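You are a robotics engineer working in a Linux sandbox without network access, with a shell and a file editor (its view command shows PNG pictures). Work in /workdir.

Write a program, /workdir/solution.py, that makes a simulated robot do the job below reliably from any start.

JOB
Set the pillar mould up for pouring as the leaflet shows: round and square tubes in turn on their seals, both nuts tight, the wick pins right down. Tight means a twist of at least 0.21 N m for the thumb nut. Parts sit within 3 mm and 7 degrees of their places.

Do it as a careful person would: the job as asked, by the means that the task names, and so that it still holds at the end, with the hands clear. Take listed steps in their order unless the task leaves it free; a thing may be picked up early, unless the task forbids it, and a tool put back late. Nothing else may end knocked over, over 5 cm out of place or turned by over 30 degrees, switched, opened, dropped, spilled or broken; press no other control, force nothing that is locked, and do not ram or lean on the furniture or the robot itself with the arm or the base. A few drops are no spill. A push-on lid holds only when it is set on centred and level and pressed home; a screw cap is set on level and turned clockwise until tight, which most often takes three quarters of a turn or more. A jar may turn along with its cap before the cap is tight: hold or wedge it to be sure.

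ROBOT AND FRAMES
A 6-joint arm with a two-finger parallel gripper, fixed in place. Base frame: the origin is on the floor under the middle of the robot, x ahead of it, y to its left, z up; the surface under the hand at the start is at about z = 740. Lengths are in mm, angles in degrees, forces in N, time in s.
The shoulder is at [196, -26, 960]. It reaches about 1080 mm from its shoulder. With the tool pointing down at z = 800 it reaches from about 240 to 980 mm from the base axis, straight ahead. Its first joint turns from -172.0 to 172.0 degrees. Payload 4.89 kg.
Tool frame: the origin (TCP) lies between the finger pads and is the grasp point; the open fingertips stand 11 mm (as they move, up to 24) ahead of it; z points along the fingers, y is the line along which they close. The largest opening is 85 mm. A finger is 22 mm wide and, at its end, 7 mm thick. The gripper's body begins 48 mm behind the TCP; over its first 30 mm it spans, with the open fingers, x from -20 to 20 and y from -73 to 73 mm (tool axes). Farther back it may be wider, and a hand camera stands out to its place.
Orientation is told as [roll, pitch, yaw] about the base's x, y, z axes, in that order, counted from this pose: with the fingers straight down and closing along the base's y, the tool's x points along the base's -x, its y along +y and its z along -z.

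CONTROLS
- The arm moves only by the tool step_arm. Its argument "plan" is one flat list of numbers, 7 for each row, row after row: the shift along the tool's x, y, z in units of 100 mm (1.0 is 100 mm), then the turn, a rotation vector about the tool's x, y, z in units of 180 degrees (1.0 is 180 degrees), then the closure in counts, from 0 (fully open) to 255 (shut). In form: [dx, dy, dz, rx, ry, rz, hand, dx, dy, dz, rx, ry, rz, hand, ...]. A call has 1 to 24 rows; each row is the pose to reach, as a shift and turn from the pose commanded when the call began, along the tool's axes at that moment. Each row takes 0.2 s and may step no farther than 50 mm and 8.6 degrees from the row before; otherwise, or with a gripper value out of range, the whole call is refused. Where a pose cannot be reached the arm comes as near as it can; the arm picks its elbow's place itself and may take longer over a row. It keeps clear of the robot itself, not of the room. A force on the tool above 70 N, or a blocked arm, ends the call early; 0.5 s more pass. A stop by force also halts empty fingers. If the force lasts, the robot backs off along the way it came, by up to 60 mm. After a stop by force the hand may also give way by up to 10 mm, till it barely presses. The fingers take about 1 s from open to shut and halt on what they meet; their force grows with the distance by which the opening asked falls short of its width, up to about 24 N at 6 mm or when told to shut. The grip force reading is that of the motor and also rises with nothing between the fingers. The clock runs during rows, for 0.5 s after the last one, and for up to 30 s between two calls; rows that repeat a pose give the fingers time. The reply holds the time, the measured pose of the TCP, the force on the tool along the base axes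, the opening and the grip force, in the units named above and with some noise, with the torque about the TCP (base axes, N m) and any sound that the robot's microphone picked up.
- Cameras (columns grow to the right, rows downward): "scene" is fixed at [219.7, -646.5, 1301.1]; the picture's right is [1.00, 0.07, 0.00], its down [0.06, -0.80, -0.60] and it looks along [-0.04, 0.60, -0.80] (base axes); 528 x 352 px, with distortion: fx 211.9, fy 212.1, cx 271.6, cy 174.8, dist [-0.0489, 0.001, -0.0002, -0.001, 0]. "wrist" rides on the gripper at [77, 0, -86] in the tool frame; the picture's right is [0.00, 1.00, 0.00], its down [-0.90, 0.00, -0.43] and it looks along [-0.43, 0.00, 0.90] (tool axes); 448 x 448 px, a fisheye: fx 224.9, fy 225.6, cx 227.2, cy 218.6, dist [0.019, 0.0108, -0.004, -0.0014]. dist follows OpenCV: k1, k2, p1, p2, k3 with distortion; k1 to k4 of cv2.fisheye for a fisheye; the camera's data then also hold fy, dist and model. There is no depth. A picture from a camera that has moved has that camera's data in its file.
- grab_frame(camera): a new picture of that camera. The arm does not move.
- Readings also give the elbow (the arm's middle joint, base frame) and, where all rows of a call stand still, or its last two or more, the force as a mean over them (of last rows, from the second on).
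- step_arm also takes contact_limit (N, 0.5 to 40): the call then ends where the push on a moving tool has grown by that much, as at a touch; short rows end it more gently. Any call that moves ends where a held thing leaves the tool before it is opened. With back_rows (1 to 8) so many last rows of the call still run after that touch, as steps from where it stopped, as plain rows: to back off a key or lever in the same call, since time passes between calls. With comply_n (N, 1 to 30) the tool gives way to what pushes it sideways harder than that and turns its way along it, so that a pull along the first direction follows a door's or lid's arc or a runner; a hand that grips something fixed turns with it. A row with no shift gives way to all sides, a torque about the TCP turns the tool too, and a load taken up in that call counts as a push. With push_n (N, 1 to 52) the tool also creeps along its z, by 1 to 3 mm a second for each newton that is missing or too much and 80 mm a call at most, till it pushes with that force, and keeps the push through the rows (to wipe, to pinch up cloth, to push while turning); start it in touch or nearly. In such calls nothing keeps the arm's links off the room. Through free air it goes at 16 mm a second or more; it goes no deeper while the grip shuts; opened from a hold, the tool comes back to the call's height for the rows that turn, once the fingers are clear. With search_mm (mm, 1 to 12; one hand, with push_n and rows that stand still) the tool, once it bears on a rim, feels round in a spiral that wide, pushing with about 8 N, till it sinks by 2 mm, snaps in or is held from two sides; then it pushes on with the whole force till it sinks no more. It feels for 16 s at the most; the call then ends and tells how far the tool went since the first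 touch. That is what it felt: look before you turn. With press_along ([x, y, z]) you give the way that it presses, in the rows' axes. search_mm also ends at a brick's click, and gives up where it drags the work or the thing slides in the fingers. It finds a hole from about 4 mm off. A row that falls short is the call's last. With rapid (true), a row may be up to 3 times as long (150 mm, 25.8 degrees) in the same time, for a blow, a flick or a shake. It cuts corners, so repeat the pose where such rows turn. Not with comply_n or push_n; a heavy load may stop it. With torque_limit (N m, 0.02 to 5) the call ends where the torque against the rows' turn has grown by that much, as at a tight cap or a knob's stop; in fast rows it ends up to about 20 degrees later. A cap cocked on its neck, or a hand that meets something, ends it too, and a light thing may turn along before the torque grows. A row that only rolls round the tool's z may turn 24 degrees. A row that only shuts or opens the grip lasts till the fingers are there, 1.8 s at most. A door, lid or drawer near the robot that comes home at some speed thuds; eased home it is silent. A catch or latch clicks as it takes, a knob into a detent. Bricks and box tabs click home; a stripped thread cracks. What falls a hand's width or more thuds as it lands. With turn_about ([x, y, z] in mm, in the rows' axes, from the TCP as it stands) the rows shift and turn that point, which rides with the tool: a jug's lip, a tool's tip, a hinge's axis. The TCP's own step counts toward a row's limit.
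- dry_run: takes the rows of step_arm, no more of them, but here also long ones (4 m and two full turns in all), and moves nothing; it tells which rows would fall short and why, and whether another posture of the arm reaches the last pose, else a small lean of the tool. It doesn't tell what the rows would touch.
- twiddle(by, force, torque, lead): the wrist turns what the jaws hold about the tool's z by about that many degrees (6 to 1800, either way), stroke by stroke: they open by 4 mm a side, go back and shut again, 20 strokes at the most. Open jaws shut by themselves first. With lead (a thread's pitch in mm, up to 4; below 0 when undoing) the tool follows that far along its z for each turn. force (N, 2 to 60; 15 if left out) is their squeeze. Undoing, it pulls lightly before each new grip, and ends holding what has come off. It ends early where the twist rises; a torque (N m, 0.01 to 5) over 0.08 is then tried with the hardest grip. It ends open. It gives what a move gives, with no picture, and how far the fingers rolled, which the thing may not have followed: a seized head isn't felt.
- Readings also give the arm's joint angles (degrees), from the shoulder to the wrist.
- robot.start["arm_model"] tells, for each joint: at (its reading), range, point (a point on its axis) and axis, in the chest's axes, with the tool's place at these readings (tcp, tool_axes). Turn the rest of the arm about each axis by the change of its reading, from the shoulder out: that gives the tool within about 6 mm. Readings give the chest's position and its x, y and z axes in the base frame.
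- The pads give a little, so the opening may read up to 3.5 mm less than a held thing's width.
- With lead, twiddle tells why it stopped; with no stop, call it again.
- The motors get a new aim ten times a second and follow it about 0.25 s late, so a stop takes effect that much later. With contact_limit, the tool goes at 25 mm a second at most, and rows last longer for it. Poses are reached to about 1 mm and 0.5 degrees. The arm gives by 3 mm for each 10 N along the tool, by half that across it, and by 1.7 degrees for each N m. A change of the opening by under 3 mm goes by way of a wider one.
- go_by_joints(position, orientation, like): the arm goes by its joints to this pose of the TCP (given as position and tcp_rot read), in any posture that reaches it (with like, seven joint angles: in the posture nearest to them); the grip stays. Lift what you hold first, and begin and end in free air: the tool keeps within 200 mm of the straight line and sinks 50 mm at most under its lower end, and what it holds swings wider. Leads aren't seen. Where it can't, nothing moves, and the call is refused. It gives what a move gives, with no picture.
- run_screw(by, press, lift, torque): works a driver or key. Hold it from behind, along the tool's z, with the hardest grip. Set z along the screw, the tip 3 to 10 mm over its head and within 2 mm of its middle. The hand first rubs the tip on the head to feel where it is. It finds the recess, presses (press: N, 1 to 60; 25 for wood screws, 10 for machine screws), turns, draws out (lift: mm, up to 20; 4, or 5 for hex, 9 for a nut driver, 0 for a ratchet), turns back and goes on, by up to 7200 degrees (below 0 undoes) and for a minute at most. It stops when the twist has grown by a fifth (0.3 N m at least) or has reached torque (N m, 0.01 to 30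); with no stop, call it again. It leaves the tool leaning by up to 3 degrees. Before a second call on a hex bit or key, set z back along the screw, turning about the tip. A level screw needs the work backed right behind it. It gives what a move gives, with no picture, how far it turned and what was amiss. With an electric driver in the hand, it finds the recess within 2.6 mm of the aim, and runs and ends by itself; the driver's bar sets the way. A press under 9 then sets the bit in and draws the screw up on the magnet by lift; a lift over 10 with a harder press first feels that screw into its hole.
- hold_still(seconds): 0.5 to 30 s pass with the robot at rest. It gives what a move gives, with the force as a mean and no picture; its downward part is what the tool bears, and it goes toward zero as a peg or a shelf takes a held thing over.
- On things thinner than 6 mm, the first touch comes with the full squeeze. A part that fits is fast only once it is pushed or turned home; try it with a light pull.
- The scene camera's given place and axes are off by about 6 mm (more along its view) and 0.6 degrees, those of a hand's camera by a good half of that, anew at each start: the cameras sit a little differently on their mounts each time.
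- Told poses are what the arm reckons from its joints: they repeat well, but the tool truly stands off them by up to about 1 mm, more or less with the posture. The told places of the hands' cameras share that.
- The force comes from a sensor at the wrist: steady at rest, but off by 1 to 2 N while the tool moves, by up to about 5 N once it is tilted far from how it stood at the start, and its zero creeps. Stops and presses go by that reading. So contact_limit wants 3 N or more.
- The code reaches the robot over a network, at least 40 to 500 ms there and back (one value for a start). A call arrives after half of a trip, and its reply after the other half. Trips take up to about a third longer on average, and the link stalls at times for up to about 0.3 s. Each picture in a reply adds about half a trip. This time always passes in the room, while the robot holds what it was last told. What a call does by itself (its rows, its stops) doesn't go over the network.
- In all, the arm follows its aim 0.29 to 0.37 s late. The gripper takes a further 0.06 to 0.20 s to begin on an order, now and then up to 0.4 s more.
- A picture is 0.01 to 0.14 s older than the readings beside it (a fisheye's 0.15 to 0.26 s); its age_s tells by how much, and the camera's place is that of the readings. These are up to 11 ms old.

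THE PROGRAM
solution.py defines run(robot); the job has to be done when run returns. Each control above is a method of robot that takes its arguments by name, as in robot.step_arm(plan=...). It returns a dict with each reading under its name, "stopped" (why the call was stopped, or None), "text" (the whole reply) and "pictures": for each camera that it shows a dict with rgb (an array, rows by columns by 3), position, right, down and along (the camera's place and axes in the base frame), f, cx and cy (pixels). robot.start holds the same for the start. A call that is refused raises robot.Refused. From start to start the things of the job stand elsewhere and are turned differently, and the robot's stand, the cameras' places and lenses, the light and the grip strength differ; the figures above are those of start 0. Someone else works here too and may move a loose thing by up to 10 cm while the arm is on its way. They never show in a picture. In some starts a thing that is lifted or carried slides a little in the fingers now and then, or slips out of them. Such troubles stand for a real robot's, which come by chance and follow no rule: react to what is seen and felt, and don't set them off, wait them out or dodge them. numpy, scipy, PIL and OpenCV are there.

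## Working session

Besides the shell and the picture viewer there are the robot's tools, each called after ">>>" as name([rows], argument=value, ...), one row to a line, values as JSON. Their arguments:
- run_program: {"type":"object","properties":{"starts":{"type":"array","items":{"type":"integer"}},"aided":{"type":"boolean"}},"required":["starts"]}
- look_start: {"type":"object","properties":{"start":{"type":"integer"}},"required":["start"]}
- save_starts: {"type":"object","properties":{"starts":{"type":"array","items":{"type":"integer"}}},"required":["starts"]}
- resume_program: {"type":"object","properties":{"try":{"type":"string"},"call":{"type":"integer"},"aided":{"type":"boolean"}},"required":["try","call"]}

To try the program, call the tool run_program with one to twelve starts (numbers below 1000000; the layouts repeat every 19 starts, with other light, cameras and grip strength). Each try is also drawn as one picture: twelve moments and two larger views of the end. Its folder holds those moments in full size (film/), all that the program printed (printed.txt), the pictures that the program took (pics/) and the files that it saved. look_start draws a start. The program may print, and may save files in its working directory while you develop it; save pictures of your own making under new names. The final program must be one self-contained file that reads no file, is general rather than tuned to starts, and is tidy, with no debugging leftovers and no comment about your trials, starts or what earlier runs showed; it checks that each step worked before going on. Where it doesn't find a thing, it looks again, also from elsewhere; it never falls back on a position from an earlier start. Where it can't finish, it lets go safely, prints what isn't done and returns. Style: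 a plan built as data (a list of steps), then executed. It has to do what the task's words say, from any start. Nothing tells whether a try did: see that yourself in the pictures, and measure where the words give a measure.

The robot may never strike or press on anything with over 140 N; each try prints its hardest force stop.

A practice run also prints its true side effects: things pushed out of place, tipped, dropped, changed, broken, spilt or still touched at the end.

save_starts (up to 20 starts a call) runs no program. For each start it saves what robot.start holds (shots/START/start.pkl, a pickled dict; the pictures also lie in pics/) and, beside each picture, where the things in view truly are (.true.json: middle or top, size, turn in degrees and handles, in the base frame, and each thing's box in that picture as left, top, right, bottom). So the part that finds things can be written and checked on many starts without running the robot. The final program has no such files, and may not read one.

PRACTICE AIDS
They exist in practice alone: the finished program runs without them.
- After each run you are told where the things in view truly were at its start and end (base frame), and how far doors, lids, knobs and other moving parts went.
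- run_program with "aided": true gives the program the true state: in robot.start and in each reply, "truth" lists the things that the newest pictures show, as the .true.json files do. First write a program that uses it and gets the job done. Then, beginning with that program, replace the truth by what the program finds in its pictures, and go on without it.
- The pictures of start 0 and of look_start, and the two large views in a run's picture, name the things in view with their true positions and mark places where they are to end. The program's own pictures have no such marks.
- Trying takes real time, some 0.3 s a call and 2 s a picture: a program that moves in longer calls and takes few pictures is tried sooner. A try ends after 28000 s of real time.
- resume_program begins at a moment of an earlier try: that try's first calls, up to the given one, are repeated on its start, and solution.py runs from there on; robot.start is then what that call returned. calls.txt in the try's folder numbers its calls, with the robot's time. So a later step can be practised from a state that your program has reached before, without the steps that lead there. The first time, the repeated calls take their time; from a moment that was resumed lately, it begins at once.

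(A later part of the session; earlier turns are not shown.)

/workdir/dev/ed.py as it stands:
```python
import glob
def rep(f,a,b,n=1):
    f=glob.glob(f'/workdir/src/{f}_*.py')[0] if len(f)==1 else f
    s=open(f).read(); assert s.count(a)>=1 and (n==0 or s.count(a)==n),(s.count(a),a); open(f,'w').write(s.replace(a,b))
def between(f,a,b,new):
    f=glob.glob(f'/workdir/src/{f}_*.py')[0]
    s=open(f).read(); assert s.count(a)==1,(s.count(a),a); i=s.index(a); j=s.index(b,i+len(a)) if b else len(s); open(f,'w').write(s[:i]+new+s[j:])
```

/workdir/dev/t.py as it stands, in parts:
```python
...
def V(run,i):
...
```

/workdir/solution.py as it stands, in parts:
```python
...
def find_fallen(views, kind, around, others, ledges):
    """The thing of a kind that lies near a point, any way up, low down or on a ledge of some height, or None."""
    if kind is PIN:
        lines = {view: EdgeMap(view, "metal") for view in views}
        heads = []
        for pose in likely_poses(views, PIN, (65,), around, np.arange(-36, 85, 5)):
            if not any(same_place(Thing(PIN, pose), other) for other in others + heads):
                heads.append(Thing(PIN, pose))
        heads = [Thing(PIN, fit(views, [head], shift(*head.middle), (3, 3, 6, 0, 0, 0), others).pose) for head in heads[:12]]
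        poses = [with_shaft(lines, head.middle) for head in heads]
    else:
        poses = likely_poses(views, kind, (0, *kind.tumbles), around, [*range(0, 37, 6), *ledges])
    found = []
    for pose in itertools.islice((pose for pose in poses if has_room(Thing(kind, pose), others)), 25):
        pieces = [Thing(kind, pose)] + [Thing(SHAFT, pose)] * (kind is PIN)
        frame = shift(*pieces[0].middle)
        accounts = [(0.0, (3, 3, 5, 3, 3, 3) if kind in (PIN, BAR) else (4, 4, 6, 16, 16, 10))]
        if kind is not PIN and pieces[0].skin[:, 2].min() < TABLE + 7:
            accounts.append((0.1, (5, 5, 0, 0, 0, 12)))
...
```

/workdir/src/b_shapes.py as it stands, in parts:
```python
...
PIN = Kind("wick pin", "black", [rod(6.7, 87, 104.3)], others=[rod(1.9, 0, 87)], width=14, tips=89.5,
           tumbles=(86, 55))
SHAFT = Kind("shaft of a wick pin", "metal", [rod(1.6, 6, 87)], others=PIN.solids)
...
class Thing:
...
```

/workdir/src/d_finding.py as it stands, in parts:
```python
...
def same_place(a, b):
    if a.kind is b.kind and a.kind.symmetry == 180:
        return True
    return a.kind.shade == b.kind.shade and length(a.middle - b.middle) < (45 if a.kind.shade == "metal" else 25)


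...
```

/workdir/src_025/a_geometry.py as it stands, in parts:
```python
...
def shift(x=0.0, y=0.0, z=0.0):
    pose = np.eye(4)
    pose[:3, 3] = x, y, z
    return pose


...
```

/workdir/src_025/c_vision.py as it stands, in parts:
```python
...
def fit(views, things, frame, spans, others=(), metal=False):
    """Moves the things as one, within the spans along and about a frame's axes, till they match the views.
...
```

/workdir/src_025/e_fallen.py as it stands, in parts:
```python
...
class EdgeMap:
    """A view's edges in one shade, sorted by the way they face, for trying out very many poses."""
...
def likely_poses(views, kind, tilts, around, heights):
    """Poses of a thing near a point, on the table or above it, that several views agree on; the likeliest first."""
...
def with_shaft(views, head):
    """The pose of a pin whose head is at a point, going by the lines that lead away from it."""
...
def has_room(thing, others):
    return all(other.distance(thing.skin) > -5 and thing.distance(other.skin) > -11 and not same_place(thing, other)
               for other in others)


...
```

View /workdir/v/a.png

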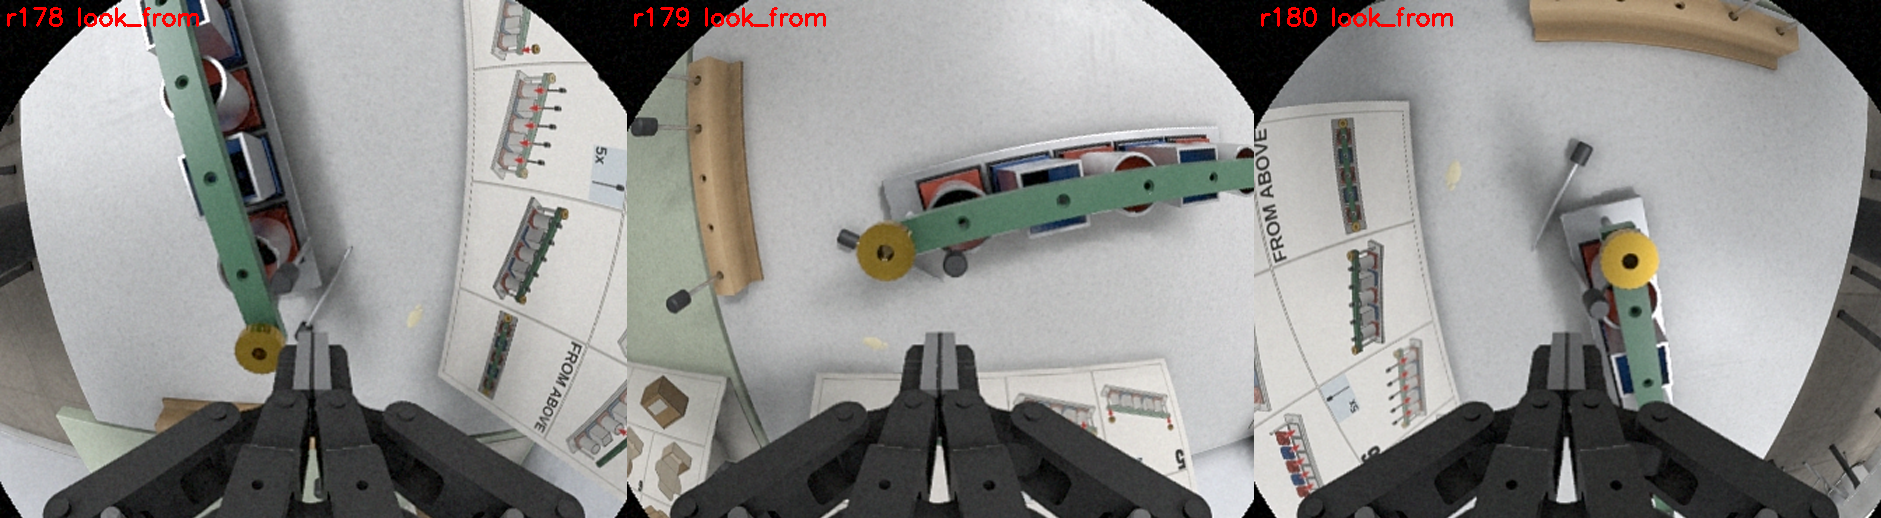

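```bash
cd /workdir && cat > /tmp/p1.py <<'E'
exec(open('/workdir/dev/t.py').read())
vs=[V('027_start6',i) for i in (178,179,180)]
b=vs[0].b
for v in vs:
  for t in v.truth:
    if t['name']=='wick pin' and 790<t['centre'][2]<805: print(t)
others=b.mould+b.loose+[b.leaflet]
around=np.array([598.8,-576.4,900])
t0=time.time()
lines = {view: EdgeMap(view, "metal") for view in vs}
for tilts,hs in (((65,),np.arange(-36,85,5)),((0,),np.arange(-10,30,5))):
    heads=[]
    for pose in likely_poses(vs, PIN, tilts, around, hs):
        if not any(same_place(Thing(PIN, pose), other) for other in others + heads):
            heads.append(Thing(PIN, pose))
    print(tilts,time.time()-t0)
    for h in heads[:12]:
        m=fit(vs, [h], shift(*h.middle), (3, 3, 6, 0, 0, 0), others)
        hh=Thing(PIN,m.pose)
        pose=with_shaft(lines,hh.middle)
        pcs=[Thing(PIN,pose),Thing(SHAFT,pose)]
        fr=shift(*pcs[0].middle)
        m2=fit(vs,pcs,fr,(3,3,5,3,3,3),others,metal=True)
        th=Thing(PIN,m2.pose)
        m3=fit(vs,[th],fr,(.5,.5,0,0,0,0),others)
        print(h.middle,hh.middle,'%.2f'%m.quality,'tilt %.0f'%th.tilt,pose[:3,3],has_room(pcs[0],others),'%.2f/%.2f head %.2f'%(m2.quality,m2.seen,m3.quality))
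E
python3 /tmp/p1.py
```

```text
{'name': 'wick pin', 'centre': [332.0, -604.0, 799.0], 'size': [14.0, 14.0, 105.0], 'yaw': -134.0, 'tilt': 1, 'foot_top_z': [746.0, 852.0]}
{'name': 'wick pin', 'centre': [362.0, -635.0, 799.0], 'size': [14.0, 14.0, 105.0], 'yaw': -134.0, 'tilt': 1, 'foot_top_z': [746.0, 852.0]}
{'name': 'wick pin', 'centre': [599.0, -561.0, 799.0], 'size': [14.0, 14.0, 105.0], 'yaw': -145.0, 'tilt': 9, 'foot_top_z': [745.0, 852.0]}
{'name': 'wick pin', 'centre': [461.0, -727.0, 799.0], 'size': [14.0, 14.0, 105.0], 'yaw': -134.0, 'tilt': 1, 'foot_top_z': [746.0, 852.0]}
{'name': 'wick pin', 'centre': [332.0, -604.0, 799.0], 'size': [14.0, 14.0, 105.0], 'yaw': -134.0, 'tilt': 1, 'foot_top_z': [746.0, 852.0]}
{'name': 'wick pin', 'centre': [362.0, -635.0, 799.0], 'size': [14.0, 14.0, 105.0], 'yaw': -134.0, 'tilt': 1, 'foot_top_z': [746.0, 852.0]}
{'name': 'wick pin', 'centre': [599.0, -561.0, 799.0], 'size': [14.0, 14.0, 105.0], 'yaw': -145.0, 'tilt': 9, 'foot_top_z': [745.0, 852.0]}
{'name': 'wick pin', 'centre': [461.0, -727.0, 799.0], 'size': [14.0, 14.0, 105.0], 'yaw': -134.0, 'tilt': 1, 'foot_top_z': [746.0, 852.0]}
{'name': 'wick pin', 'centre': [332.0, -604.0, 799.0], 'size': [14.0, 14.0, 105.0], 'yaw': -134.0, 'tilt': 1, 'foot_top_z': [746.0, 852.0]}
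{'name': 'wick pin', 'centre': [362.0, -635.0, 799.0], 'size': [14.0, 14.0, 105.0], 'yaw': -134.0, 'tilt': 1, 'foot_top_z': [746.0, 852.0]}
{'name': 'wick pin', 'centre': [599.0, -561.0, 799.0], 'size': [14.0, 14.0, 105.0], 'yaw': -145.0, 'tilt': 9, 'foot_top_z': [745.0, 852.0]}
{'name': 'wick pin', 'centre': [461.0, -727.0, 799.0], 'size': [14.0, 14.0, 105.0], 'yaw': -134.0, 'tilt': 1, 'foot_top_z': [746.0, 852.0]}
(65,) 11.294562816619873
[ 725.8  -775.4   836.15] [ 726.55 -775.42  841.44] 0.67 tilt 62 [ 807.7  -797.17  795.83] False 0.65/0.07 head 0.68
[ 779.8  -573.4   751.15] [ 782.19 -572.5   752.13] 0.62 tilt 84 [ 724.71 -647.41  737.17] True 0.83/0.84 head 0.62
[ 687.8  -748.4   781.15] [ 687.58 -747.43  780.34] 0.75 tilt 72 [ 632.23 -819.56  750.8 ] True 0.68/0.56 head 0.60
[ 625.8  -742.4   751.15] [ 627.99 -741.08  750.37] 0.62 tilt 85 [ 696.74 -675.83  737.89] True 0.81/0.75 head 0.56
[ 654.8  -715.4   746.15] [ 654.74 -714.69  747.01] 0.62 tilt 89 [ 592.84 -787.16  739.51] True 0.75/0.88 head 0.63
[ 592.8  -496.4   746.15] [ 592.8  -496.4   746.15] 0.00 tilt 87 [ 627.01 -407.27  741.14] False 0.00/0.00 head 0.00
[ 731.8  -629.4   751.15] [ 728.97 -629.07  752.89] 0.60 tilt 96 [ 792.39 -558.63  765.37] True 0.80/0.85 head 0.57
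[ 699.8  -745.4   866.15] [ 702.95 -747.16  867.05] 0.68 tilt 61 [ 777.67 -782.81  819.25] False 0.74/0.17 head 0.71
[ 645.8  -695.4   786.15] [ 644.18 -691.16  792.18] 0.64 tilt 60 [ 612.5  -767.65  744.38] True 0.71/0.53 head 0.55
[ 574.8  -564.4   866.15] [ 574.59 -561.48  865.13] 0.44 tilt 78 [ 624.88 -484.04  840.39] False 0.57/0.76 head 0.38
[ 761.8  -662.4   826.15] [ 761.19 -661.33  826.1 ] 0.60 tilt 29 [ 794.28 -692.73  742.09] False 0.57/0.11 head 0.51
[ 714.8  -615.4   776.15] [ 715.81 -616.63  774.5 ] 0.55 tilt 72 [ 794.55 -571.17  744.95] True 0.79/0.70 head 0.58
(0,) 16.677140474319458
[ 592.8  -558.4   835.65] [ 593.41 -557.99  838.86] 0.75 tilt 27 [ 620.72 -524.26  753.68] True 0.66/0.35 head 0.54
[ 604.8  -523.4   830.65] [ 606.57 -523.15  837.98] 0.59 tilt 62 [ 659.74 -453.87  799.09] True 0.48/0.24 head 0.52
[ 731.8  -647.4   840.65] [ 732.63 -648.73  841.88] 0.55 tilt 41 [ 703.01 -703.29  769.19] True 0.72/0.37 head 0.43
[ 717.8  -742.4   850.65] [ 715.73 -738.64  848.18] 0.41 tilt 30 [ 685.65 -701.49  765.39] True 0.80/0.59 head 0.24
[ 702.8  -677.4   830.65] [ 702.91 -677.47  833.31] 0.59 tilt 76 [ 663.16 -760.82  808.57] True 0.74/0.59 head 0.51
[ 788.8  -606.4   825.65] [ 786.74 -605.38  823.31] 0.59 tilt 22 [ 822.66 -620.26  735.98] False 0.54/0.11 head 0.51
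[ 441.8  -392.4   835.65] [ 442.63 -391.81  835.6 ] 0.57 tilt 49 [ 409.62 -327.04  773.51] True 0.47/0.14 head 0.42
[ 542.8  -582.4   850.65] [ 544.85 -580.29  851.34] 0.46 tilt 16 [ 563.02 -560.11  759.68] True 0.46/0.12 head 0.38
[ 542.8  -626.4   860.65] [ 542.39 -626.95  857.87] 0.40 tilt 45 [ 605.5  -602.72  790.27] True 0.52/0.53 head 0.34
[ 634.8  -377.4   830.65] [ 638.34 -378.04  825.37] 0.55 tilt 72 [ 593.72 -455.34  791.11] True 0.75/0.34 head 0.49
[ 536.8  -505.4   835.65] [ 535.76 -504.13  837.1 ] 0.30 tilt 5 [ 534.39 -496.76  741.79] True 0.32/0.21 head 0.26
[ 764.8  -535.4   845.65] [ 761.2  -535.64  848.8 ] 0.54 tilt 37 [ 745.24 -589.51  771.46] True 0.67/0.63 head 0.59
```

```bash
cd /workdir && python3 - <<'E'
exec(open('dev/ed.py').read())
rep('e','''        heads = [Thing(PIN, fit(views, [head], shift(*head.middle), (3, 3, 6, 0, 0, 0), others).pose) for head in heads[:12]]
        poses = [with_shaft(lines, head.middle) for head in heads]
''','''        fits = [fit(views, [head], shift(*head.middle), (3, 3, 6, 0, 0, 0), others) for head in heads[:12]]
        poses = [with_shaft(lines, Thing(PIN, match.pose).middle) for match in fits]
''')
E
python3 dev/build.py final; awk 'length>120{print FILENAME": "FNR": "length}' solution.py
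python3 - <<'E'
import ast,re,collections
s=open('/workdir/solution.py').read(); t=ast.parse(s)
defs=set()
for n in ast.walk(t):
    if isinstance(n,(ast.FunctionDef,ast.ClassDef)): defs.add(n.name)
    if isinstance(n,ast.Name) and isinstance(n.ctx,ast.Store): defs.add(n.id)
    if isinstance(n,ast.Attribute) and isinstance(n.ctx,ast.Store): defs.add(n.attr)
    if isinstance(n,ast.alias): defs.add(n.asname or n.name)
loads=collections.Counter()
for n in ast.walk(t):
    if isinstance(n,ast.Name) and isinstance(n.ctx,ast.Load): loads[n.id]+=1
    if isinstance(n,ast.Attribute) and isinstance(n.ctx,ast.Load): loads[n.attr]+=1
print('unused',[d for d in defs if not loads[d]])
import builtins
args={a.arg for n in ast.walk(t) if isinstance(n,ast.arguments) for a in n.args+n.kwonlyargs+[x for x in (n.vararg,n.kwarg) if x]}
print('undefined',{n.id for n in ast.walk(t) if isinstance(n,ast.Name) and n.id not in defs|args and not hasattr(builtins,n.id)})
for f in ast.walk(t):
    if isinstance(f,ast.FunctionDef):
        used={n.id for n in ast.walk(f) if isinstance(n,ast.Name) and isinstance(n.ctx,ast.Load)}
        st={n.id for n in ast.walk(f) if isinstance(n,ast.Name) and isinstance(n.ctx,ast.Store)}|{a.arg for a in f.args.args}
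        u=st-used-{'_','self'}
        if u: print(f.name,u)
E
grep -n "open(\|pickle\|truth\|print(" solution.py; rm -rf src_028; cp -r src src_028
```

```text
1625 lines
unused ['__str__', '_', 'run', '__init__']
undefined {'setback'}
spot {'score'}
likely_poses {'score'}
1614:            print(f"{name}: {setback}")
1623:            print("Not done:", "; ".join(dict.fromkeys(name for name, *_ in PLAN[index:])))
1625:    print("The mould is set up.")
```

>>> run_program(starts=[100,101,102,103,104,105,106,107,108,109,110,111])

```text
start 100: the program ran to its end; ended at 1049 s after 464 calls; force stops 0; side effects: none; picture: runs/028_start100/film.png
truly, at the start (base frame, mm): mould base middle [538.0, -330.0, 800.0], turned -131.0 degrees; round mould seal middle [456.0, -138.0, 750.0], turned -49.0 degrees; round mould tube middle [587.0, -19.0, 772.0], turned -148.0 degrees; wick pin middle [246.0, -463.0, 799.0], turned -141.0 degrees; square mould seal middle [514.0, -197.0, 750.0], turned -104.0 degrees; square mould tube middle [665.0, -131.0, 772.0], turned -132.0 degrees; wick pin middle [271.0, -498.0, 799.0], turned -141.0 degrees; round mould seal middle [389.0, -313.0, 750.0], turned -122.0 degrees; round mould tube middle [854.0, -165.0, 772.0], turned -78.0 degrees; wick pin middle [302.0, -533.0, 799.0], turned -141.0 degrees; square mould seal middle [333.0, -387.0, 750.0], turned -160.0 degrees; square mould tube middle [814.0, -253.0, 772.0], turned -59.0 degrees; wick pin middle [327.0, -568.0, 799.0], turned -141.0 degrees; round mould seal middle [420.0, -228.0, 750.0], turned -159.0 degrees; round mould tube middle [673.0, -330.0, 772.0], turned -129.0 degrees; wick pin middle [357.0, -602.0, 799.0], turned -141.0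 degrees
truly, at the end (base frame, mm): mould base middle [537.0, -330.0, 800.0], turned -131.0 degrees; round mould seal middle [614.0, -243.0, 764.0], turned -41.0 degrees; round mould tube middle [538.0, -329.0, 799.0], turned -164.0 degrees; wick pin middle [576.0, -286.0, 811.0], turned -101.0 degrees; square mould seal middle [499.0, -373.0, 764.0], turned -132.0 degrees; square mould tube middle [500.0, -373.0, 799.0], turned -132.0 degrees; wick pin middle [500.0, -372.0, 811.0], turned -117.0 degrees; round mould seal middle [537.0, -330.0, 764.0], turned -132.0 degrees; round mould tube middle [614.0, -242.0, 799.0], turned -120.0 degrees; wick pin middle [461.0, -416.0, 811.0], turned -116.0 degrees; square mould seal middle [576.0, -286.0, 764.0], turned -132.0 degrees; square mould tube middle [576.0, -286.0, 799.0], turned -42.0 degrees; wick pin middle [538.0, -330.0, 811.0], turned -117.0 degrees; round mould seal middle [461.0, -416.0, 764.0], turned -132.0 degrees; round mould tube middle [461.0, -416.0, 799.0], turned -125.0 degrees; wick pin middle [615.0, -242.0, 811.0], turned -102.0 degrees
fit the tubes: the round tube is not between the fingers
The mould is set up.

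start 101: the program ran to its end; ended at 1542 s after 633 calls; force stops 0; side effects: none; picture: runs/028_start101/film.png
truly, at the start (base frame, mm): mould base middle [635.0, -437.0, 800.0], turned -119.0 degrees; round mould seal middle [645.0, -237.0, 750.0], turned -112.0 degrees; round mould tube middle [679.0, -115.0, 772.0], turned -93.0 degrees; wick pin middle [332.0, -604.0, 799.0], turned -134.0 degrees; square mould seal middle [602.0, -293.0, 750.0], turned -135.0 degrees; square mould tube middle [753.0, -247.0, 772.0], turned -150.0 degrees; wick pin middle [362.0, -635.0, 799.0], turned -134.0 degrees; round mould seal middle [465.0, -434.0, 750.0], turned -40.0 degrees; round mould tube middle [778.0, -160.0, 772.0], turned -128.0 degrees; wick pin middle [397.0, -666.0, 799.0], turned -134.0 degrees; square mould seal middle [356.0, -461.0, 750.0], turned 74.0 degrees; square mould tube middle [972.0, -426.0, 772.0], turned -161.0 degrees; wick pin middle [427.0, -698.0, 799.0], turned -134.0 degrees; round mould seal middle [481.0, -311.0, 750.0], turned -27.0 degrees; round mould tube middle [832.0, -308.0, 772.0], turned 16.0 degrees; wick pin middle [460.0, -727.0, 799.0], turned -134.0 degrees
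truly, at the end (base frame, mm): mould base middle [635.0, -437.0, 800.0], turned -119.0 degrees; round mould seal middle [635.0, -437.0, 764.0], turned -120.0 degrees; round mould tube middle [692.0, -335.0, 799.0], turned -107.0 degrees; wick pin middle [692.0, -335.0, 811.0], turned -90.0 degrees; square mould seal middle [663.0, -386.0, 764.0], turned -119.0 degrees; square mould tube middle [606.0, -487.0, 799.0], turned -119.0 degrees; wick pin middle [635.0, -437.0, 811.0], turned -104.0 degrees; round mould seal middle [578.0, -538.0, 764.0], turned -30.0 degrees; round mould tube middle [635.0, -437.0, 799.0], turned -147.0 degrees; wick pin middle [606.0, -487.0, 811.0], turned -104.0 degrees; square mould seal middle [606.0, -487.0, 764.0], turned 151.0 degrees; square mould tube middle [663.0, -386.0, 799.0], turned -119.0 degrees; wick pin middle [578.0, -538.0, 811.0], turned -104.0 degrees; round mould seal middle [691.0, -336.0, 764.0], turned -29.0 degrees; round mould tube middle [578.0, -538.0, 799.0], turned 16.0 degrees; wick pin middle [664.0, -386.0, 811.0], turned -106.0 degrees
fit the seals: stopped in row 15: the held thing left the tool; the commanded pose is now the measured one
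put the nuts on: stopped in row 21: the held thing left the tool; the commanded pose is now the measured one
put the nuts on: stopped in row 16: the held thing left the tool; the commanded pose is now the measured one
The mould is set up.

start 102: the program ran to its end; ended at 985 s after 445 calls; force stops 0; side effects: none; picture: runs/028_start102/film.png
truly, at the start (base frame, mm): mould base middle [652.0, -367.0, 800.0], turned -140.0 degrees; round mould seal middle [709.0, -151.0, 750.0], turned -35.0 degrees; round mould tube middle [768.0, -111.0, 772.0], turned -130.0 degrees; wick pin middle [340.0, -517.0, 799.0], turned -139.0 degrees; square mould seal middle [633.0, -229.0, 750.0], turned -94.0 degrees; square mould tube middle [807.0, -194.0, 772.0], turned -130.0 degrees; wick pin middle [367.0, -550.0, 799.0], turned -139.0 degrees; round mould seal middle [503.0, -351.0, 750.0], turned 36.0 degrees; round mould tube middle [899.0, -217.0, 772.0], turned 20.0 degrees; square mould seal middle [420.0, -387.0, 750.0], turned 26.0 degrees; square mould tube middle [1045.0, -261.0, 772.0], turned 152.0 degrees; round mould seal middle [549.0, -280.0, 750.0], turned -89.0 degrees; round mould tube middle [801.0, -402.0, 772.0], turned -147.0 degrees; clamp bar middle [798.0, -487.0, 747.0], turned 42.0 degrees; thumb nut middle [505.0, -540.0, 747.0], turned -61.0 degrees; thumb nut middle [639.0, -540.0, 747.0], turned -15.0 degrees
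truly, at the end (base frame, mm): mould base middle [652.0, -367.0, 800.0], turned -140.0 degrees; round mould seal middle [741.0, -294.0, 764.0], turned -51.0 degrees; round mould tube middle [651.0, -368.0, 799.0], turned -166.0 degrees; wick pin middle [742.0, -294.0, 811.0], turned -95.0 degrees; square mould seal middle [607.0, -405.0, 764.0], turned -51.0 degrees; square mould tube middle [607.0, -405.0, 799.0], turned -141.0 degrees; wick pin middle [652.0, -367.0, 811.0], turned -110.0 degrees; round mould seal middle [562.0, -442.0, 764.0], turned 40.0 degrees; round mould tube middle [741.0, -294.0, 799.0], turned -1.0 degrees; wick pin middle [562.0, -442.0, 811.0], turned -125.0 degrees; square mould seal middle [696.0, -331.0, 764.0], turned 40.0 degrees; square mould tube middle [696.0, -331.0, 799.0], turned 130.0 degrees; wick pin middle [607.0, -404.0, 811.0], turned -125.0 degrees; round mould seal middle [651.0, -368.0, 764.0], turned -51.0 degrees; round mould tube middle [562.0, -442.0, 799.0], turned -138.0 degrees; wick pin middle [697.0, -331.0, 811.0], turned -111.0 degrees
The mould is set up.

start 103: the program ran to its end; ended at 1319 s after 474 calls; force stops 0; side effects: none; picture: runs/028_start103/film.png
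truly, at the start (base frame, mm): mould base middle [661.0, -379.0, 800.0], turned -142.0 degrees; round mould seal middle [658.0, -168.0, 750.0], turned -136.0 degrees; round mould tube middle [755.0, -148.0, 772.0], turned -127.0 degrees; wick pin middle [363.0, -559.0, 799.0], turned -130.0 degrees; square mould seal middle [607.0, -244.0, 750.0], turned 159.0 degrees; square mould tube middle [818.0, -200.0, 772.0], turned -140.0 degrees; wick pin middle [395.0, -588.0, 799.0], turned -130.0 degrees; round mould seal middle [496.0, -367.0, 750.0], turned 3.0 degrees; round mould tube middle [908.0, -140.0, 772.0], turned 40.0 degrees; wick pin middle [431.0, -617.0, 799.0], turned -130.0 degrees; square mould seal middle [380.0, -449.0, 750.0], turned 35.0 degrees; square mould tube middle [1014.0, -286.0, 772.0], turned 81.0 degrees; wick pin middle [463.0, -646.0, 799.0], turned -130.0 degrees; round mould seal middle [520.0, -278.0, 750.0], turned 141.0 degrees; round mould tube middle [875.0, -259.0, 772.0], turned -113.0 degrees; wick pin middle [499.0, -674.0, 799.0], turned -130.0 degrees
truly, at the end (base frame, mm): mould base middle [661.0, -379.0, 800.0], turned -142.0 degrees; round mould seal middle [752.0, -307.0, 764.0], turned -142.0 degrees; round mould tube middle [661.0, -379.0, 799.0], turned -149.0 degrees; wick pin middle [753.0, -307.0, 811.0], turned -97.0 degrees; square mould seal middle [615.0, -415.0, 764.0], turned 128.0 degrees; square mould tube middle [615.0, -415.0, 799.0], turned -142.0 degrees; wick pin middle [707.0, -343.0, 811.0], turned -97.0 degrees; round mould seal middle [661.0, -379.0, 764.0], turned 38.0 degrees; round mould tube middle [753.0, -307.0, 799.0], turned 18.0 degrees; wick pin middle [616.0, -415.0,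 811.0], turned -112.0 degrees; square mould seal middle [706.0, -343.0, 764.0], turned 38.0 degrees; square mould tube middle [707.0, -344.0, 799.0], turned 38.0 degrees; wick pin middle [570.0, -450.0, 811.0], turned -127.0 degrees; round mould seal middle [570.0, -451.0, 764.0], turned 128.0 degrees; round mould tube middle [569.0, -451.0, 799.0], turned -120.0 degrees; wick pin middle [662.0, -379.0, 811.0], turned -112.0 degrees
The mould is set up.

start 104: the program ran to its end; ended at 973 s after 455 calls; force stops 0; side effects: none; picture: runs/028_start104/film.png
truly, at the start (base frame, mm): mould base middle [667.0, -351.0, 800.0], turned -131.0 degrees; round mould seal middle [723.0, -93.0, 750.0], turned -18.0 degrees; round mould tube middle [779.0, 5.0, 772.0], turned -115.0 degrees; wick pin middle [374.0, -464.0, 799.0], turned -143.0 degrees; square mould seal middle [586.0, -244.0, 750.0], turned -173.0 degrees; square mould tube middle [818.0, -103.0, 772.0], turned -138.0 degrees; wick pin middle [399.0, -499.0, 799.0], turned -143.0 degrees; round mould seal middle [511.0, -297.0, 750.0], turned -15.0 degrees; round mould tube middle [864.0, -37.0, 772.0], turned -16.0 degrees; wick pin middle [428.0, -535.0, 799.0], turned -143.0 degrees; square mould seal middle [441.0, -345.0, 750.0], turned 162.0 degrees; square mould tube middle [931.0, -179.0, 772.0], turned -135.0 degrees; wick pin middle [453.0, -571.0, 799.0], turned -143.0 degrees; round mould seal middle [646.0, -162.0, 750.0], turned 155.0 degrees; round mould tube middle [842.0, -223.0, 772.0], turned -123.0 degrees; wick pin middle [482.0, -606.0, 799.0], turned -143.0 degrees
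truly, at the end (base frame, mm): mould base middle [667.0, -351.0, 800.0], turned -131.0 degrees; round mould seal middle [742.0, -263.0, 764.0], turned 49.0 degrees; round mould tube middle [743.0, -264.0, 799.0], turned -141.0 degrees; wick pin middle [705.0, -307.0, 811.0], turned -116.0 degrees; square mould seal middle [628.0, -395.0, 764.0], turned -131.0 degrees; square mould tube middle [629.0, -395.0, 799.0], turned -131.0 degrees; wick pin middle [667.0, -351.0, 811.0], turned -118.0 degrees; round mould seal middle [667.0, -351.0, 764.0], turned 49.0 degrees; round mould tube middle [667.0, -352.0, 799.0], turned -49.0 degrees; wick pin middle [591.0, -439.0, 811.0], turned -131.0 degrees; square mould seal middle [705.0, -307.0, 764.0], turned -131.0 degrees; square mould tube middle [705.0, -307.0, 799.0], turned -131.0 degrees; wick pin middle [628.0, -395.0, 811.0], turned -114.0 degrees; round mould seal middle [591.0, -439.0, 764.0], turned 139.0 degrees; round mould tube middle [590.0, -438.0, 799.0], turned -134.0 degrees; wick pin middle [742.0, -263.0, 811.0], turned -119.0 degrees
fit the tubes: stopped in row 15: the held thing left the tool; the commanded pose is now the measured one
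The mould is set up.

start 105: the program ran to its end; ended at 994 s after 466 calls; force stops 0; side effects: none; picture: runs/028_start105/film.png
truly, at the start (base frame, mm): mould base middle [694.0, -455.0, 800.0], turned -142.0 degrees; round mould seal middle [717.0, -257.0, 750.0], turned -143.0 degrees; round mould tube middle [886.0, -165.0, 772.0], turned -65.0 degrees; wick pin middle [441.0, -576.0, 799.0], turned -139.0 degrees; square mould seal middle [641.0, -214.0, 750.0], turned 109.0 degrees; square mould tube middle [825.0, -232.0, 772.0], turned -163.0 degrees; wick pin middle [468.0, -610.0, 799.0], turned -139.0 degrees; round mould seal middle [549.0, -344.0, 750.0], turned -102.0 degrees; round mould tube middle [950.0, -235.0, 772.0], turned 101.0 degrees; wick pin middle [499.0, -644.0, 799.0], turned -139.0 degrees; square mould seal middle [449.0, -402.0, 750.0], turned -56.0 degrees; square mould tube middle [1021.0, -294.0, 772.0], turned 91.0 degrees; wick pin middle [526.0, -678.0, 799.0], turned -139.0 degrees; round mould seal middle [642.0, -364.0, 750.0], turned 67.0 degrees; round mould tube middle [879.0, -285.0, 772.0], turned -20.0 degrees; wick pin middle [557.0, -711.0, 799.0], turned -139.0 degrees
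truly, at the end (base frame, mm): mould base middle [694.0, -456.0, 800.0], turned -142.0 degrees; round mould seal middle [785.0, -385.0, 764.0], turned -142.0 degrees; round mould tube middle [694.0, -456.0, 799.0], turned -87.0 degrees; wick pin middle [740.0, -420.0, 811.0], turned -112.0 degrees; square mould seal middle [740.0, -420.0, 764.0], turned 128.0 degrees; square mould tube middle [649.0, -491.0, 799.0], turned -142.0 degrees; wick pin middle [648.0, -492.0, 811.0], turned -127.0 degrees; round mould seal middle [694.0, -456.0, 764.0], turned -52.0 degrees; round mould tube middle [785.0, -385.0, 799.0], turned 79.0 degrees; wick pin middle [603.0, -528.0, 811.0], turned -127.0 degrees; square mould seal middle [648.0, -491.0, 764.0], turned -53.0 degrees; square mould tube middle [740.0, -420.0, 799.0], turned 128.0 degrees; wick pin middle [694.0, -456.0, 811.0], turned -129.0 degrees; round mould seal middle [603.0, -527.0, 764.0], turned 38.0 degrees; round mould tube middle [603.0, -528.0, 799.0], turned 18.0 degrees; wick pin middle [786.0, -384.0, 811.0], turned -112.0 degrees
fit the seals: the round seal is not between the fingers
The mould is set up.

start 106: the program ran to its end; ended at 926 s after 468 calls; force stops 0; side effects: none; picture: runs/028_start106/film.png
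truly, at the start (base frame, mm): mould base middle [751.0, -345.0, 800.0], turned -132.0 degrees; round mould seal middle [742.0, -205.0, 750.0], turned 127.0 degrees; round mould tube middle [918.0, -9.0, 772.0], turned 169.0 degrees; wick pin middle [532.0, -529.0, 799.0], turned -134.0 degrees; square mould seal middle [632.0, -163.0, 750.0], turned 96.0 degrees; square mould tube middle [792.0, -88.0, 772.0], turned -39.0 degrees; wick pin middle [562.0, -561.0, 799.0], turned -134.0 degrees; round mould seal middle [582.0, -294.0, 750.0], turned 123.0 degrees; round mould tube middle [889.0, -86.0, 772.0], turned -88.0 degrees; wick pin middle [596.0, -592.0, 799.0], turned -134.0 degrees; square mould seal middle [485.0, -322.0, 750.0], turned 28.0 degrees; square mould tube middle [1092.0, -184.0, 772.0], turned -133.0 degrees; wick pin middle [626.0, -624.0, 799.0], turned -134.0 degrees; round mould seal middle [646.0, -258.0, 750.0], turned -133.0 degrees; round mould tube middle [968.0, -168.0, 772.0], turned -3.0 degrees; wick pin middle [660.0, -654.0, 799.0], turned -134.0 degrees
truly, at the end (base frame, mm): mould base middle [751.0, -345.0, 800.0], turned -132.0 degrees; round mould seal middle [751.0, -345.0, 764.0], turned 138.0 degrees; round mould tube middle [751.0, -344.0, 799.0], turned 142.0 degrees; wick pin middle [713.0, -388.0, 811.0], turned -117.0 degrees; square mould seal middle [713.0, -388.0, 764.0], turned 139.0 degrees; square mould tube middle [713.0, -388.0, 799.0], turned -41.0 degrees; wick pin middle [675.0, -431.0, 811.0], turned -132.0 degrees; round mould seal middle [828.0, -258.0, 764.0], turned 138.0 degrees; round mould tube middle [674.0, -431.0, 799.0], turned -99.0 degrees; wick pin middle [752.0, -345.0, 811.0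], turned -116.0 degrees; square mould seal middle [790.0, -301.0, 764.0], turned 48.0 degrees; square mould tube middle [790.0, -301.0, 799.0], turned -132.0 degrees; wick pin middle [790.0, -301.0, 811.0], turned -116.0 degrees; round mould seal middle [674.0, -431.0, 764.0], turned -132.0 degrees; round mould tube middle [828.0, -258.0, 799.0], turned -14.0 degrees; wick pin middle [829.0, -258.0, 811.0], turned -117.0 degrees
fit the tubes: the square tube is not between the fingers
The mould is set up.

start 107: the program ran to its end; ended at 920 s after 433 calls; force stops 0; side effects: none; picture: runs/028_start107/film.png
truly, at the start (base frame, mm): mould base middle [600.0, -450.0, 800.0], turned -127.0 degrees; round mould seal middle [556.0, -229.0, 750.0], turned 67.0 degrees; round mould tube middle [727.0, -165.0, 772.0], turned -141.0 degrees; wick pin middle [230.0, -574.0, 799.0], turned -124.0 degrees; square mould seal middle [476.0, -408.0, 750.0], turned -167.0 degrees; square mould tube middle [666.0, -242.0, 772.0], turned -123.0 degrees; wick pin middle [265.0, -600.0, 799.0], turned -124.0 degrees; round mould seal middle [404.0, -350.0, 750.0], turned -149.0 degrees; round mould tube middle [850.0, -252.0, 772.0], turned -80.0 degrees; wick pin middle [304.0, -624.0, 799.0], turned -124.0 degrees; square mould seal middle [397.0, -460.0, 750.0], turned -106.0 degrees; square mould tube middle [845.0, -413.0, 772.0], turned -84.0 degrees; wick pin middle [339.0, -650.0, 799.0], turned -124.0 degrees; round mould seal middle [448.0, -290.0, 750.0], turned -117.0 degrees; round mould tube middle [753.0, -234.0, 772.0], turned -139.0 degrees; wick pin middle [377.0, -674.0, 799.0], turned -124.0 degrees
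truly, at the end (base frame, mm): mould base middle [600.0, -449.0, 800.0], turned -127.0 degrees; round mould seal middle [600.0, -450.0, 764.0], turned 52.0 degrees; round mould tube middle [600.0, -449.0, 799.0], turned -163.0 degrees; wick pin middle [670.0, -357.0, 811.0], turned -82.0 degrees; square mould seal middle [564.0, -496.0, 764.0], turned -127.0 degrees; square mould tube middle [564.0, -495.0, 799.0], turned -127.0 degrees; wick pin middle [635.0, -403.0, 811.0], turned -82.0 degrees; round mould seal middle [529.0, -542.0, 764.0], turned -128.0 degrees; round mould tube middle [670.0, -357.0, 799.0], turned -96.0 degrees; wick pin middle [600.0, -449.0, 811.0], turned -95.0 degrees; square mould seal middle [634.0, -404.0, 764.0], turned -37.0 degrees; square mould tube middle [634.0, -403.0, 799.0], turned -127.0 degrees; wick pin middle [565.0, -496.0, 811.0], turned -97.0 degrees; round mould seal middle [670.0, -357.0, 764.0], turned -127.0 degrees; round mould tube middle [529.0, -542.0, 799.0], turned -142.0 degrees; wick pin middle [530.0, -542.0, 811.0], turned -98.0 degrees
The mould is set up.

start 108: the program ran to its end; ended at 922 s after 435 calls; force stops 0; side effects: none; picture: runs/028_start108/film.png
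truly, at the start (base frame, mm): mould base middle [490.0, -365.0, 800.0], turned -143.0 degrees; round mould seal middle [502.0, -84.0, 750.0], turned -132.0 degrees; round mould tube middle [652.0, 59.0, 772.0], turned -63.0 degrees; wick pin middle [216.0, -524.0, 799.0], turned -140.0 degrees; square mould seal middle [421.0, -198.0, 750.0], turned -62.0 degrees; square mould tube middle [616.0, -133.0, 772.0], turned -141.0 degrees; wick pin middle [243.0, -558.0, 799.0], turned -140.0 degrees; round mould seal middle [332.0, -244.0, 750.0], turned -161.0 degrees; round mould tube middle [694.0, -148.0, 772.0], turned -65.0 degrees; wick pin middle [274.0, -592.0, 799.0], turned -140.0 degrees; square mould seal middle [277.0, -316.0, 750.0], turned 176.0 degrees; square mould tube middle [733.0, -300.0, 772.0], turned -24.0 degrees; wick pin middle [301.0, -626.0, 799.0], turned -140.0 degrees; round mould seal middle [391.0, -299.0, 750.0], turned -155.0 degrees; round mould tube middle [656.0, -209.0, 772.0], turned -124.0 degrees; wick pin middle [331.0, -660.0, 799.0], turned -140.0 degrees
truly, at the end (base frame, mm): mould base middle [490.0, -365.0, 800.0], turned -143.0 degrees; round mould seal middle [583.0, -295.0, 764.0], turned -143.0 degrees; round mould tube middle [583.0, -296.0, 799.0], turned -101.0 degrees; wick pin middle [490.0, -366.0, 811.0], turned -113.0 degrees; square mould seal middle [444.0, -400.0, 764.0], turned -53.0 degrees; square mould tube middle [536.0, -331.0, 799.0], turned -143.0 degrees; wick pin middle [444.0, -400.0, 811.0], turned -113.0 degrees; round mould seal middle [490.0, -365.0, 764.0], turned -143.0 degrees; round mould tube middle [491.0, -365.0, 799.0], turned -103.0 degrees; wick pin middle [398.0,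 -435.0, 811.0], turned -128.0 degrees; square mould seal middle [536.0, -330.0, 764.0], turned -143.0 degrees; square mould tube middle [444.0, -400.0, 799.0], turned -53.0 degrees; wick pin middle [536.0, -330.0, 811.0], turned -113.0 degrees; round mould seal middle [398.0, -435.0, 764.0], turned -143.0 degrees; round mould tube middle [399.0, -435.0, 799.0], turned -131.0 degrees; wick pin middle [583.0, -296.0, 811.0], turned -113.0 degrees
The mould is set up.

start 109: the program ran to its end; ended at 951 s after 444 calls; force stops 0; side effects: none; picture: runs/028_start109/film.png
truly, at the start (base frame, mm): mould base middle [477.0, -338.0, 800.0], turned -137.0 degrees; round mould seal middle [492.0, -138.0, 750.0], turned 108.0 degrees; round mould tube middle [557.0, -37.0, 772.0], turned 58.0 degrees; wick pin middle [194.0, -470.0, 799.0], turned -141.0 degrees; square mould seal middle [455.0, -214.0, 750.0], turned 141.0 degrees; square mould tube middle [601.0, -130.0, 772.0], turned 157.0 degrees; wick pin middle [220.0, -505.0, 799.0], turned -141.0 degrees; round mould seal middle [326.0, -335.0, 750.0], turned 147.0 degrees; round mould tube middle [675.0, -176.0, 772.0], turned -119.0 degrees; wick pin middle [251.0, -540.0, 799.0], turned -141.0 degrees; square mould seal middle [201.0, -378.0, 750.0], turned -140.0 degrees; square mould tube middle [821.0, -372.0, 772.0], turned -9.0 degrees; wick pin middle [277.0, -574.0, 799.0], turned -141.0 degrees; round mould seal middle [363.0, -236.0, 750.0], turned 76.0 degrees; round mould tube middle [679.0, -279.0, 772.0], turned 65.0 degrees; wick pin middle [307.0, -608.0, 799.0], turned -141.0 degrees
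truly, at the end (base frame, mm): mould base middle [477.0, -338.0, 800.0], turned -137.0 degrees; round mould seal middle [562.0, -259.0, 764.0], turned 133.0 degrees; round mould tube middle [562.0, -259.0, 799.0], turned 10.0 degrees; wick pin middle [520.0, -298.0, 811.0], turned -107.0 degrees; square mould seal middle [434.0, -378.0, 764.0], turned 133.0 degrees; square mould tube middle [434.0, -378.0, 799.0], turned 133.0 degrees; wick pin middle [434.0, -377.0, 811.0], turned -122.0 degrees; round mould seal middle [477.0, -338.0, 764.0], turned -137.0 degrees; round mould tube middle [476.0, -338.0, 799.0], turned -151.0 degrees; wick pin middle [391.0, -417.0, 811.0], turned -123.0 degrees; square mould seal middle [519.0, -299.0, 764.0], turned -47.0 degrees; square mould tube middle [519.0, -298.0, 799.0], turned -47.0 degrees; wick pin middle [477.0, -338.0, 811.0], turned -122.0 degrees; round mould seal middle [391.0, -417.0, 764.0], turned 133.0 degrees; round mould tube middle [391.0, -417.0, 799.0], turned 63.0 degrees; wick pin middle [562.0, -259.0, 811.0], turned -107.0 degrees
The mould is set up.

start 110: the program ran to its end; ended at 899 s after 432 calls; force stops 0; side effects: none; picture: runs/028_start110/film.png
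truly, at the start (base frame, mm): mould base middle [664.0, -372.0, 800.0], turned -130.0 degrees; round mould seal middle [704.0, -162.0, 750.0], turned -43.0 degrees; round mould tube middle [806.0, -49.0, 772.0], turned 120.0 degrees; wick pin middle [430.0, -608.0, 799.0], turned -133.0 degrees; square mould seal middle [612.0, -196.0, 750.0], turned 62.0 degrees; square mould tube middle [801.0, -194.0, 772.0], turned -132.0 degrees; wick pin middle [460.0, -639.0, 799.0], turned -133.0 degrees; round mould seal middle [570.0, -326.0, 750.0], turned -146.0 degrees; round mould tube middle [859.0, -114.0, 772.0], turned -117.0 degrees; wick pin middle [495.0, -670.0, 799.0], turned -133.0 degrees; square mould seal middle [453.0, -421.0, 750.0], turned 94.0 degrees; square mould tube middle [955.0, -221.0, 772.0], turned -127.0 degrees; wick pin middle [526.0, -701.0, 799.0], turned -133.0 degrees; round mould seal middle [522.0, -261.0, 750.0], turned -11.0 degrees; round mould tube middle [877.0, -239.0, 772.0], turned -139.0 degrees; wick pin middle [560.0, -730.0, 799.0], turned -133.0 degrees
truly, at the end (base frame, mm): mould base middle [664.0, -372.0, 800.0], turned -130.0 degrees; round mould seal middle [740.0, -284.0, 764.0], turned -130.0 degrees; round mould tube middle [740.0, -284.0, 799.0], turned 95.0 degrees; wick pin middle [590.0, -460.0, 811.0], turned -115.0 degrees; square mould seal middle [627.0, -416.0, 764.0], turned 50.0 degrees; square mould tube middle [627.0, -417.0, 799.0], turned -130.0 degrees; wick pin middle [628.0, -416.0, 811.0], turned -115.0 degrees; round mould seal middle [590.0, -461.0, 764.0], turned -131.0 degrees; round mould tube middle [664.0, -372.0, 799.0], turned -142.0 degrees; wick pin middle [665.0, -372.0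, 811.0], turned -115.0 degrees; square mould seal middle [702.0, -328.0, 764.0], turned 140.0 degrees; square mould tube middle [702.0, -329.0, 799.0], turned -130.0 degrees; wick pin middle [702.0, -328.0, 811.0], turned -115.0 degrees; round mould seal middle [665.0, -372.0, 764.0], turned 49.0 degrees; round mould tube middle [590.0, -460.0, 799.0], turned -164.0 degrees; wick pin middle [740.0, -284.0, 811.0], turned -100.0 degrees
The mould is set up.

start 111: the program ran to its end; ended at 883 s after 428 calls; force stops 0; side effects: none; picture: runs/028_start111/film.png
truly, at the start (base frame, mm): mould base middle [633.0, -372.0, 800.0], turned -137.0 degrees; round mould seal middle [707.0, -87.0, 750.0], turned 89.0 degrees; round mould tube middle [754.0, 31.0, 772.0], turned 142.0 degrees; wick pin middle [384.0, -580.0, 799.0], turned -134.0 degrees; square mould seal middle [557.0, -179.0, 750.0], turned 107.0 degrees; square mould tube middle [640.0, -214.0, 772.0], turned -143.0 degrees; wick pin middle [414.0, -611.0, 799.0], turned -134.0 degrees; round mould seal middle [453.0, -290.0, 750.0], turned 84.0 degrees; round mould tube middle [790.0, -129.0, 772.0], turned -68.0 degrees; wick pin middle [449.0, -642.0, 799.0], turned -134.0 degrees; square mould seal middle [496.0, -357.0, 750.0], turned -70.0 degrees; square mould tube middle [900.0, -217.0, 772.0], turned -162.0 degrees; wick pin middle [479.0, -674.0, 799.0], turned -134.0 degrees; round mould seal middle [600.0, -288.0, 750.0], turned -137.0 degrees; round mould tube middle [855.0, -290.0, 772.0], turned -117.0 degrees; wick pin middle [512.0, -704.0, 799.0], turned -134.0 degrees
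truly, at the end (base frame, mm): mould base middle [632.0, -372.0, 800.0], turned -137.0 degrees; round mould seal middle [717.0, -293.0, 764.0], turned 133.0 degrees; round mould tube middle [717.0, -293.0, 799.0], turned 110.0 degrees; wick pin middle [590.0, -411.0, 811.0], turned -122.0 degrees; square mould seal middle [674.0, -332.0, 764.0], turned 133.0 degrees; square mould tube middle [590.0, -412.0, 799.0], turned -137.0 degrees; wick pin middle [548.0, -451.0, 811.0], turned -121.0 degrees; round mould seal middle [632.0, -372.0, 764.0], turned 133.0 degrees; round mould tube middle [633.0, -372.0, 799.0], turned -101.0 degrees; wick pin middle [633.0, -371.0, 811.0], turned -122.0 degrees; square mould seal middle [590.0, -412.0, 764.0], turned -47.0 degrees; square mould tube middle [675.0, -332.0, 799.0], turned -137.0 degrees; wick pin middle [675.0, -332.0, 811.0], turned -107.0 degrees; round mould seal middle [547.0, -451.0, 764.0], turned -137.0 degrees; round mould tube middle [547.0, -451.0, 799.0], turned -119.0 degrees; wick pin middle [718.0, -293.0, 811.0], turned -107.0 degrees
The mould is set up.
```

```bash
cd /workdir; grep -c twiddle runs/028_*/calls.txt; grep twiddle runs/028_start100/calls.txt | cut -c1-260; python3 - <<'E'
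import glob,cv2,numpy as np
ims=[]
for s in range(100,112):
    f=sorted(glob.glob(f'/workdir/runs/028_start{s}/film/*.png'))[-1]
    im=cv2.imread(f); cv2.putText(im,str(s),(5,40),0,1,(0,0,255),2); ims.append(im)
print(ims[0].shape)
cv2.imwrite('/workdir/v/end028.png',np.vstack([np.hstack(ims[i:i+3]) for i in range(0,12,3)]))
E
ls runs/028_start100/pics | tail -4
```

```text
runs/028_start100/calls.txt:4
runs/028_start101/calls.txt:4
runs/028_start102/calls.txt:4
runs/028_start103/calls.txt:8
runs/028_start104/calls.txt:4
runs/028_start105/calls.txt:4
runs/028_start106/calls.txt:4
runs/028_start107/calls.txt:4
runs/028_start108/calls.txt:4
runs/028_start109/calls.txt:4
runs/028_start110/calls.txt:4
runs/028_start111/calls.txt:4
330 722.5 s twiddle
335 759.6 s twiddle
340 781.4 s twiddle
345 802.7 s twiddle
(400, 640, 3)
491_wrist.json
491_wrist.png
498_wrist.json
498_wrist.png
```

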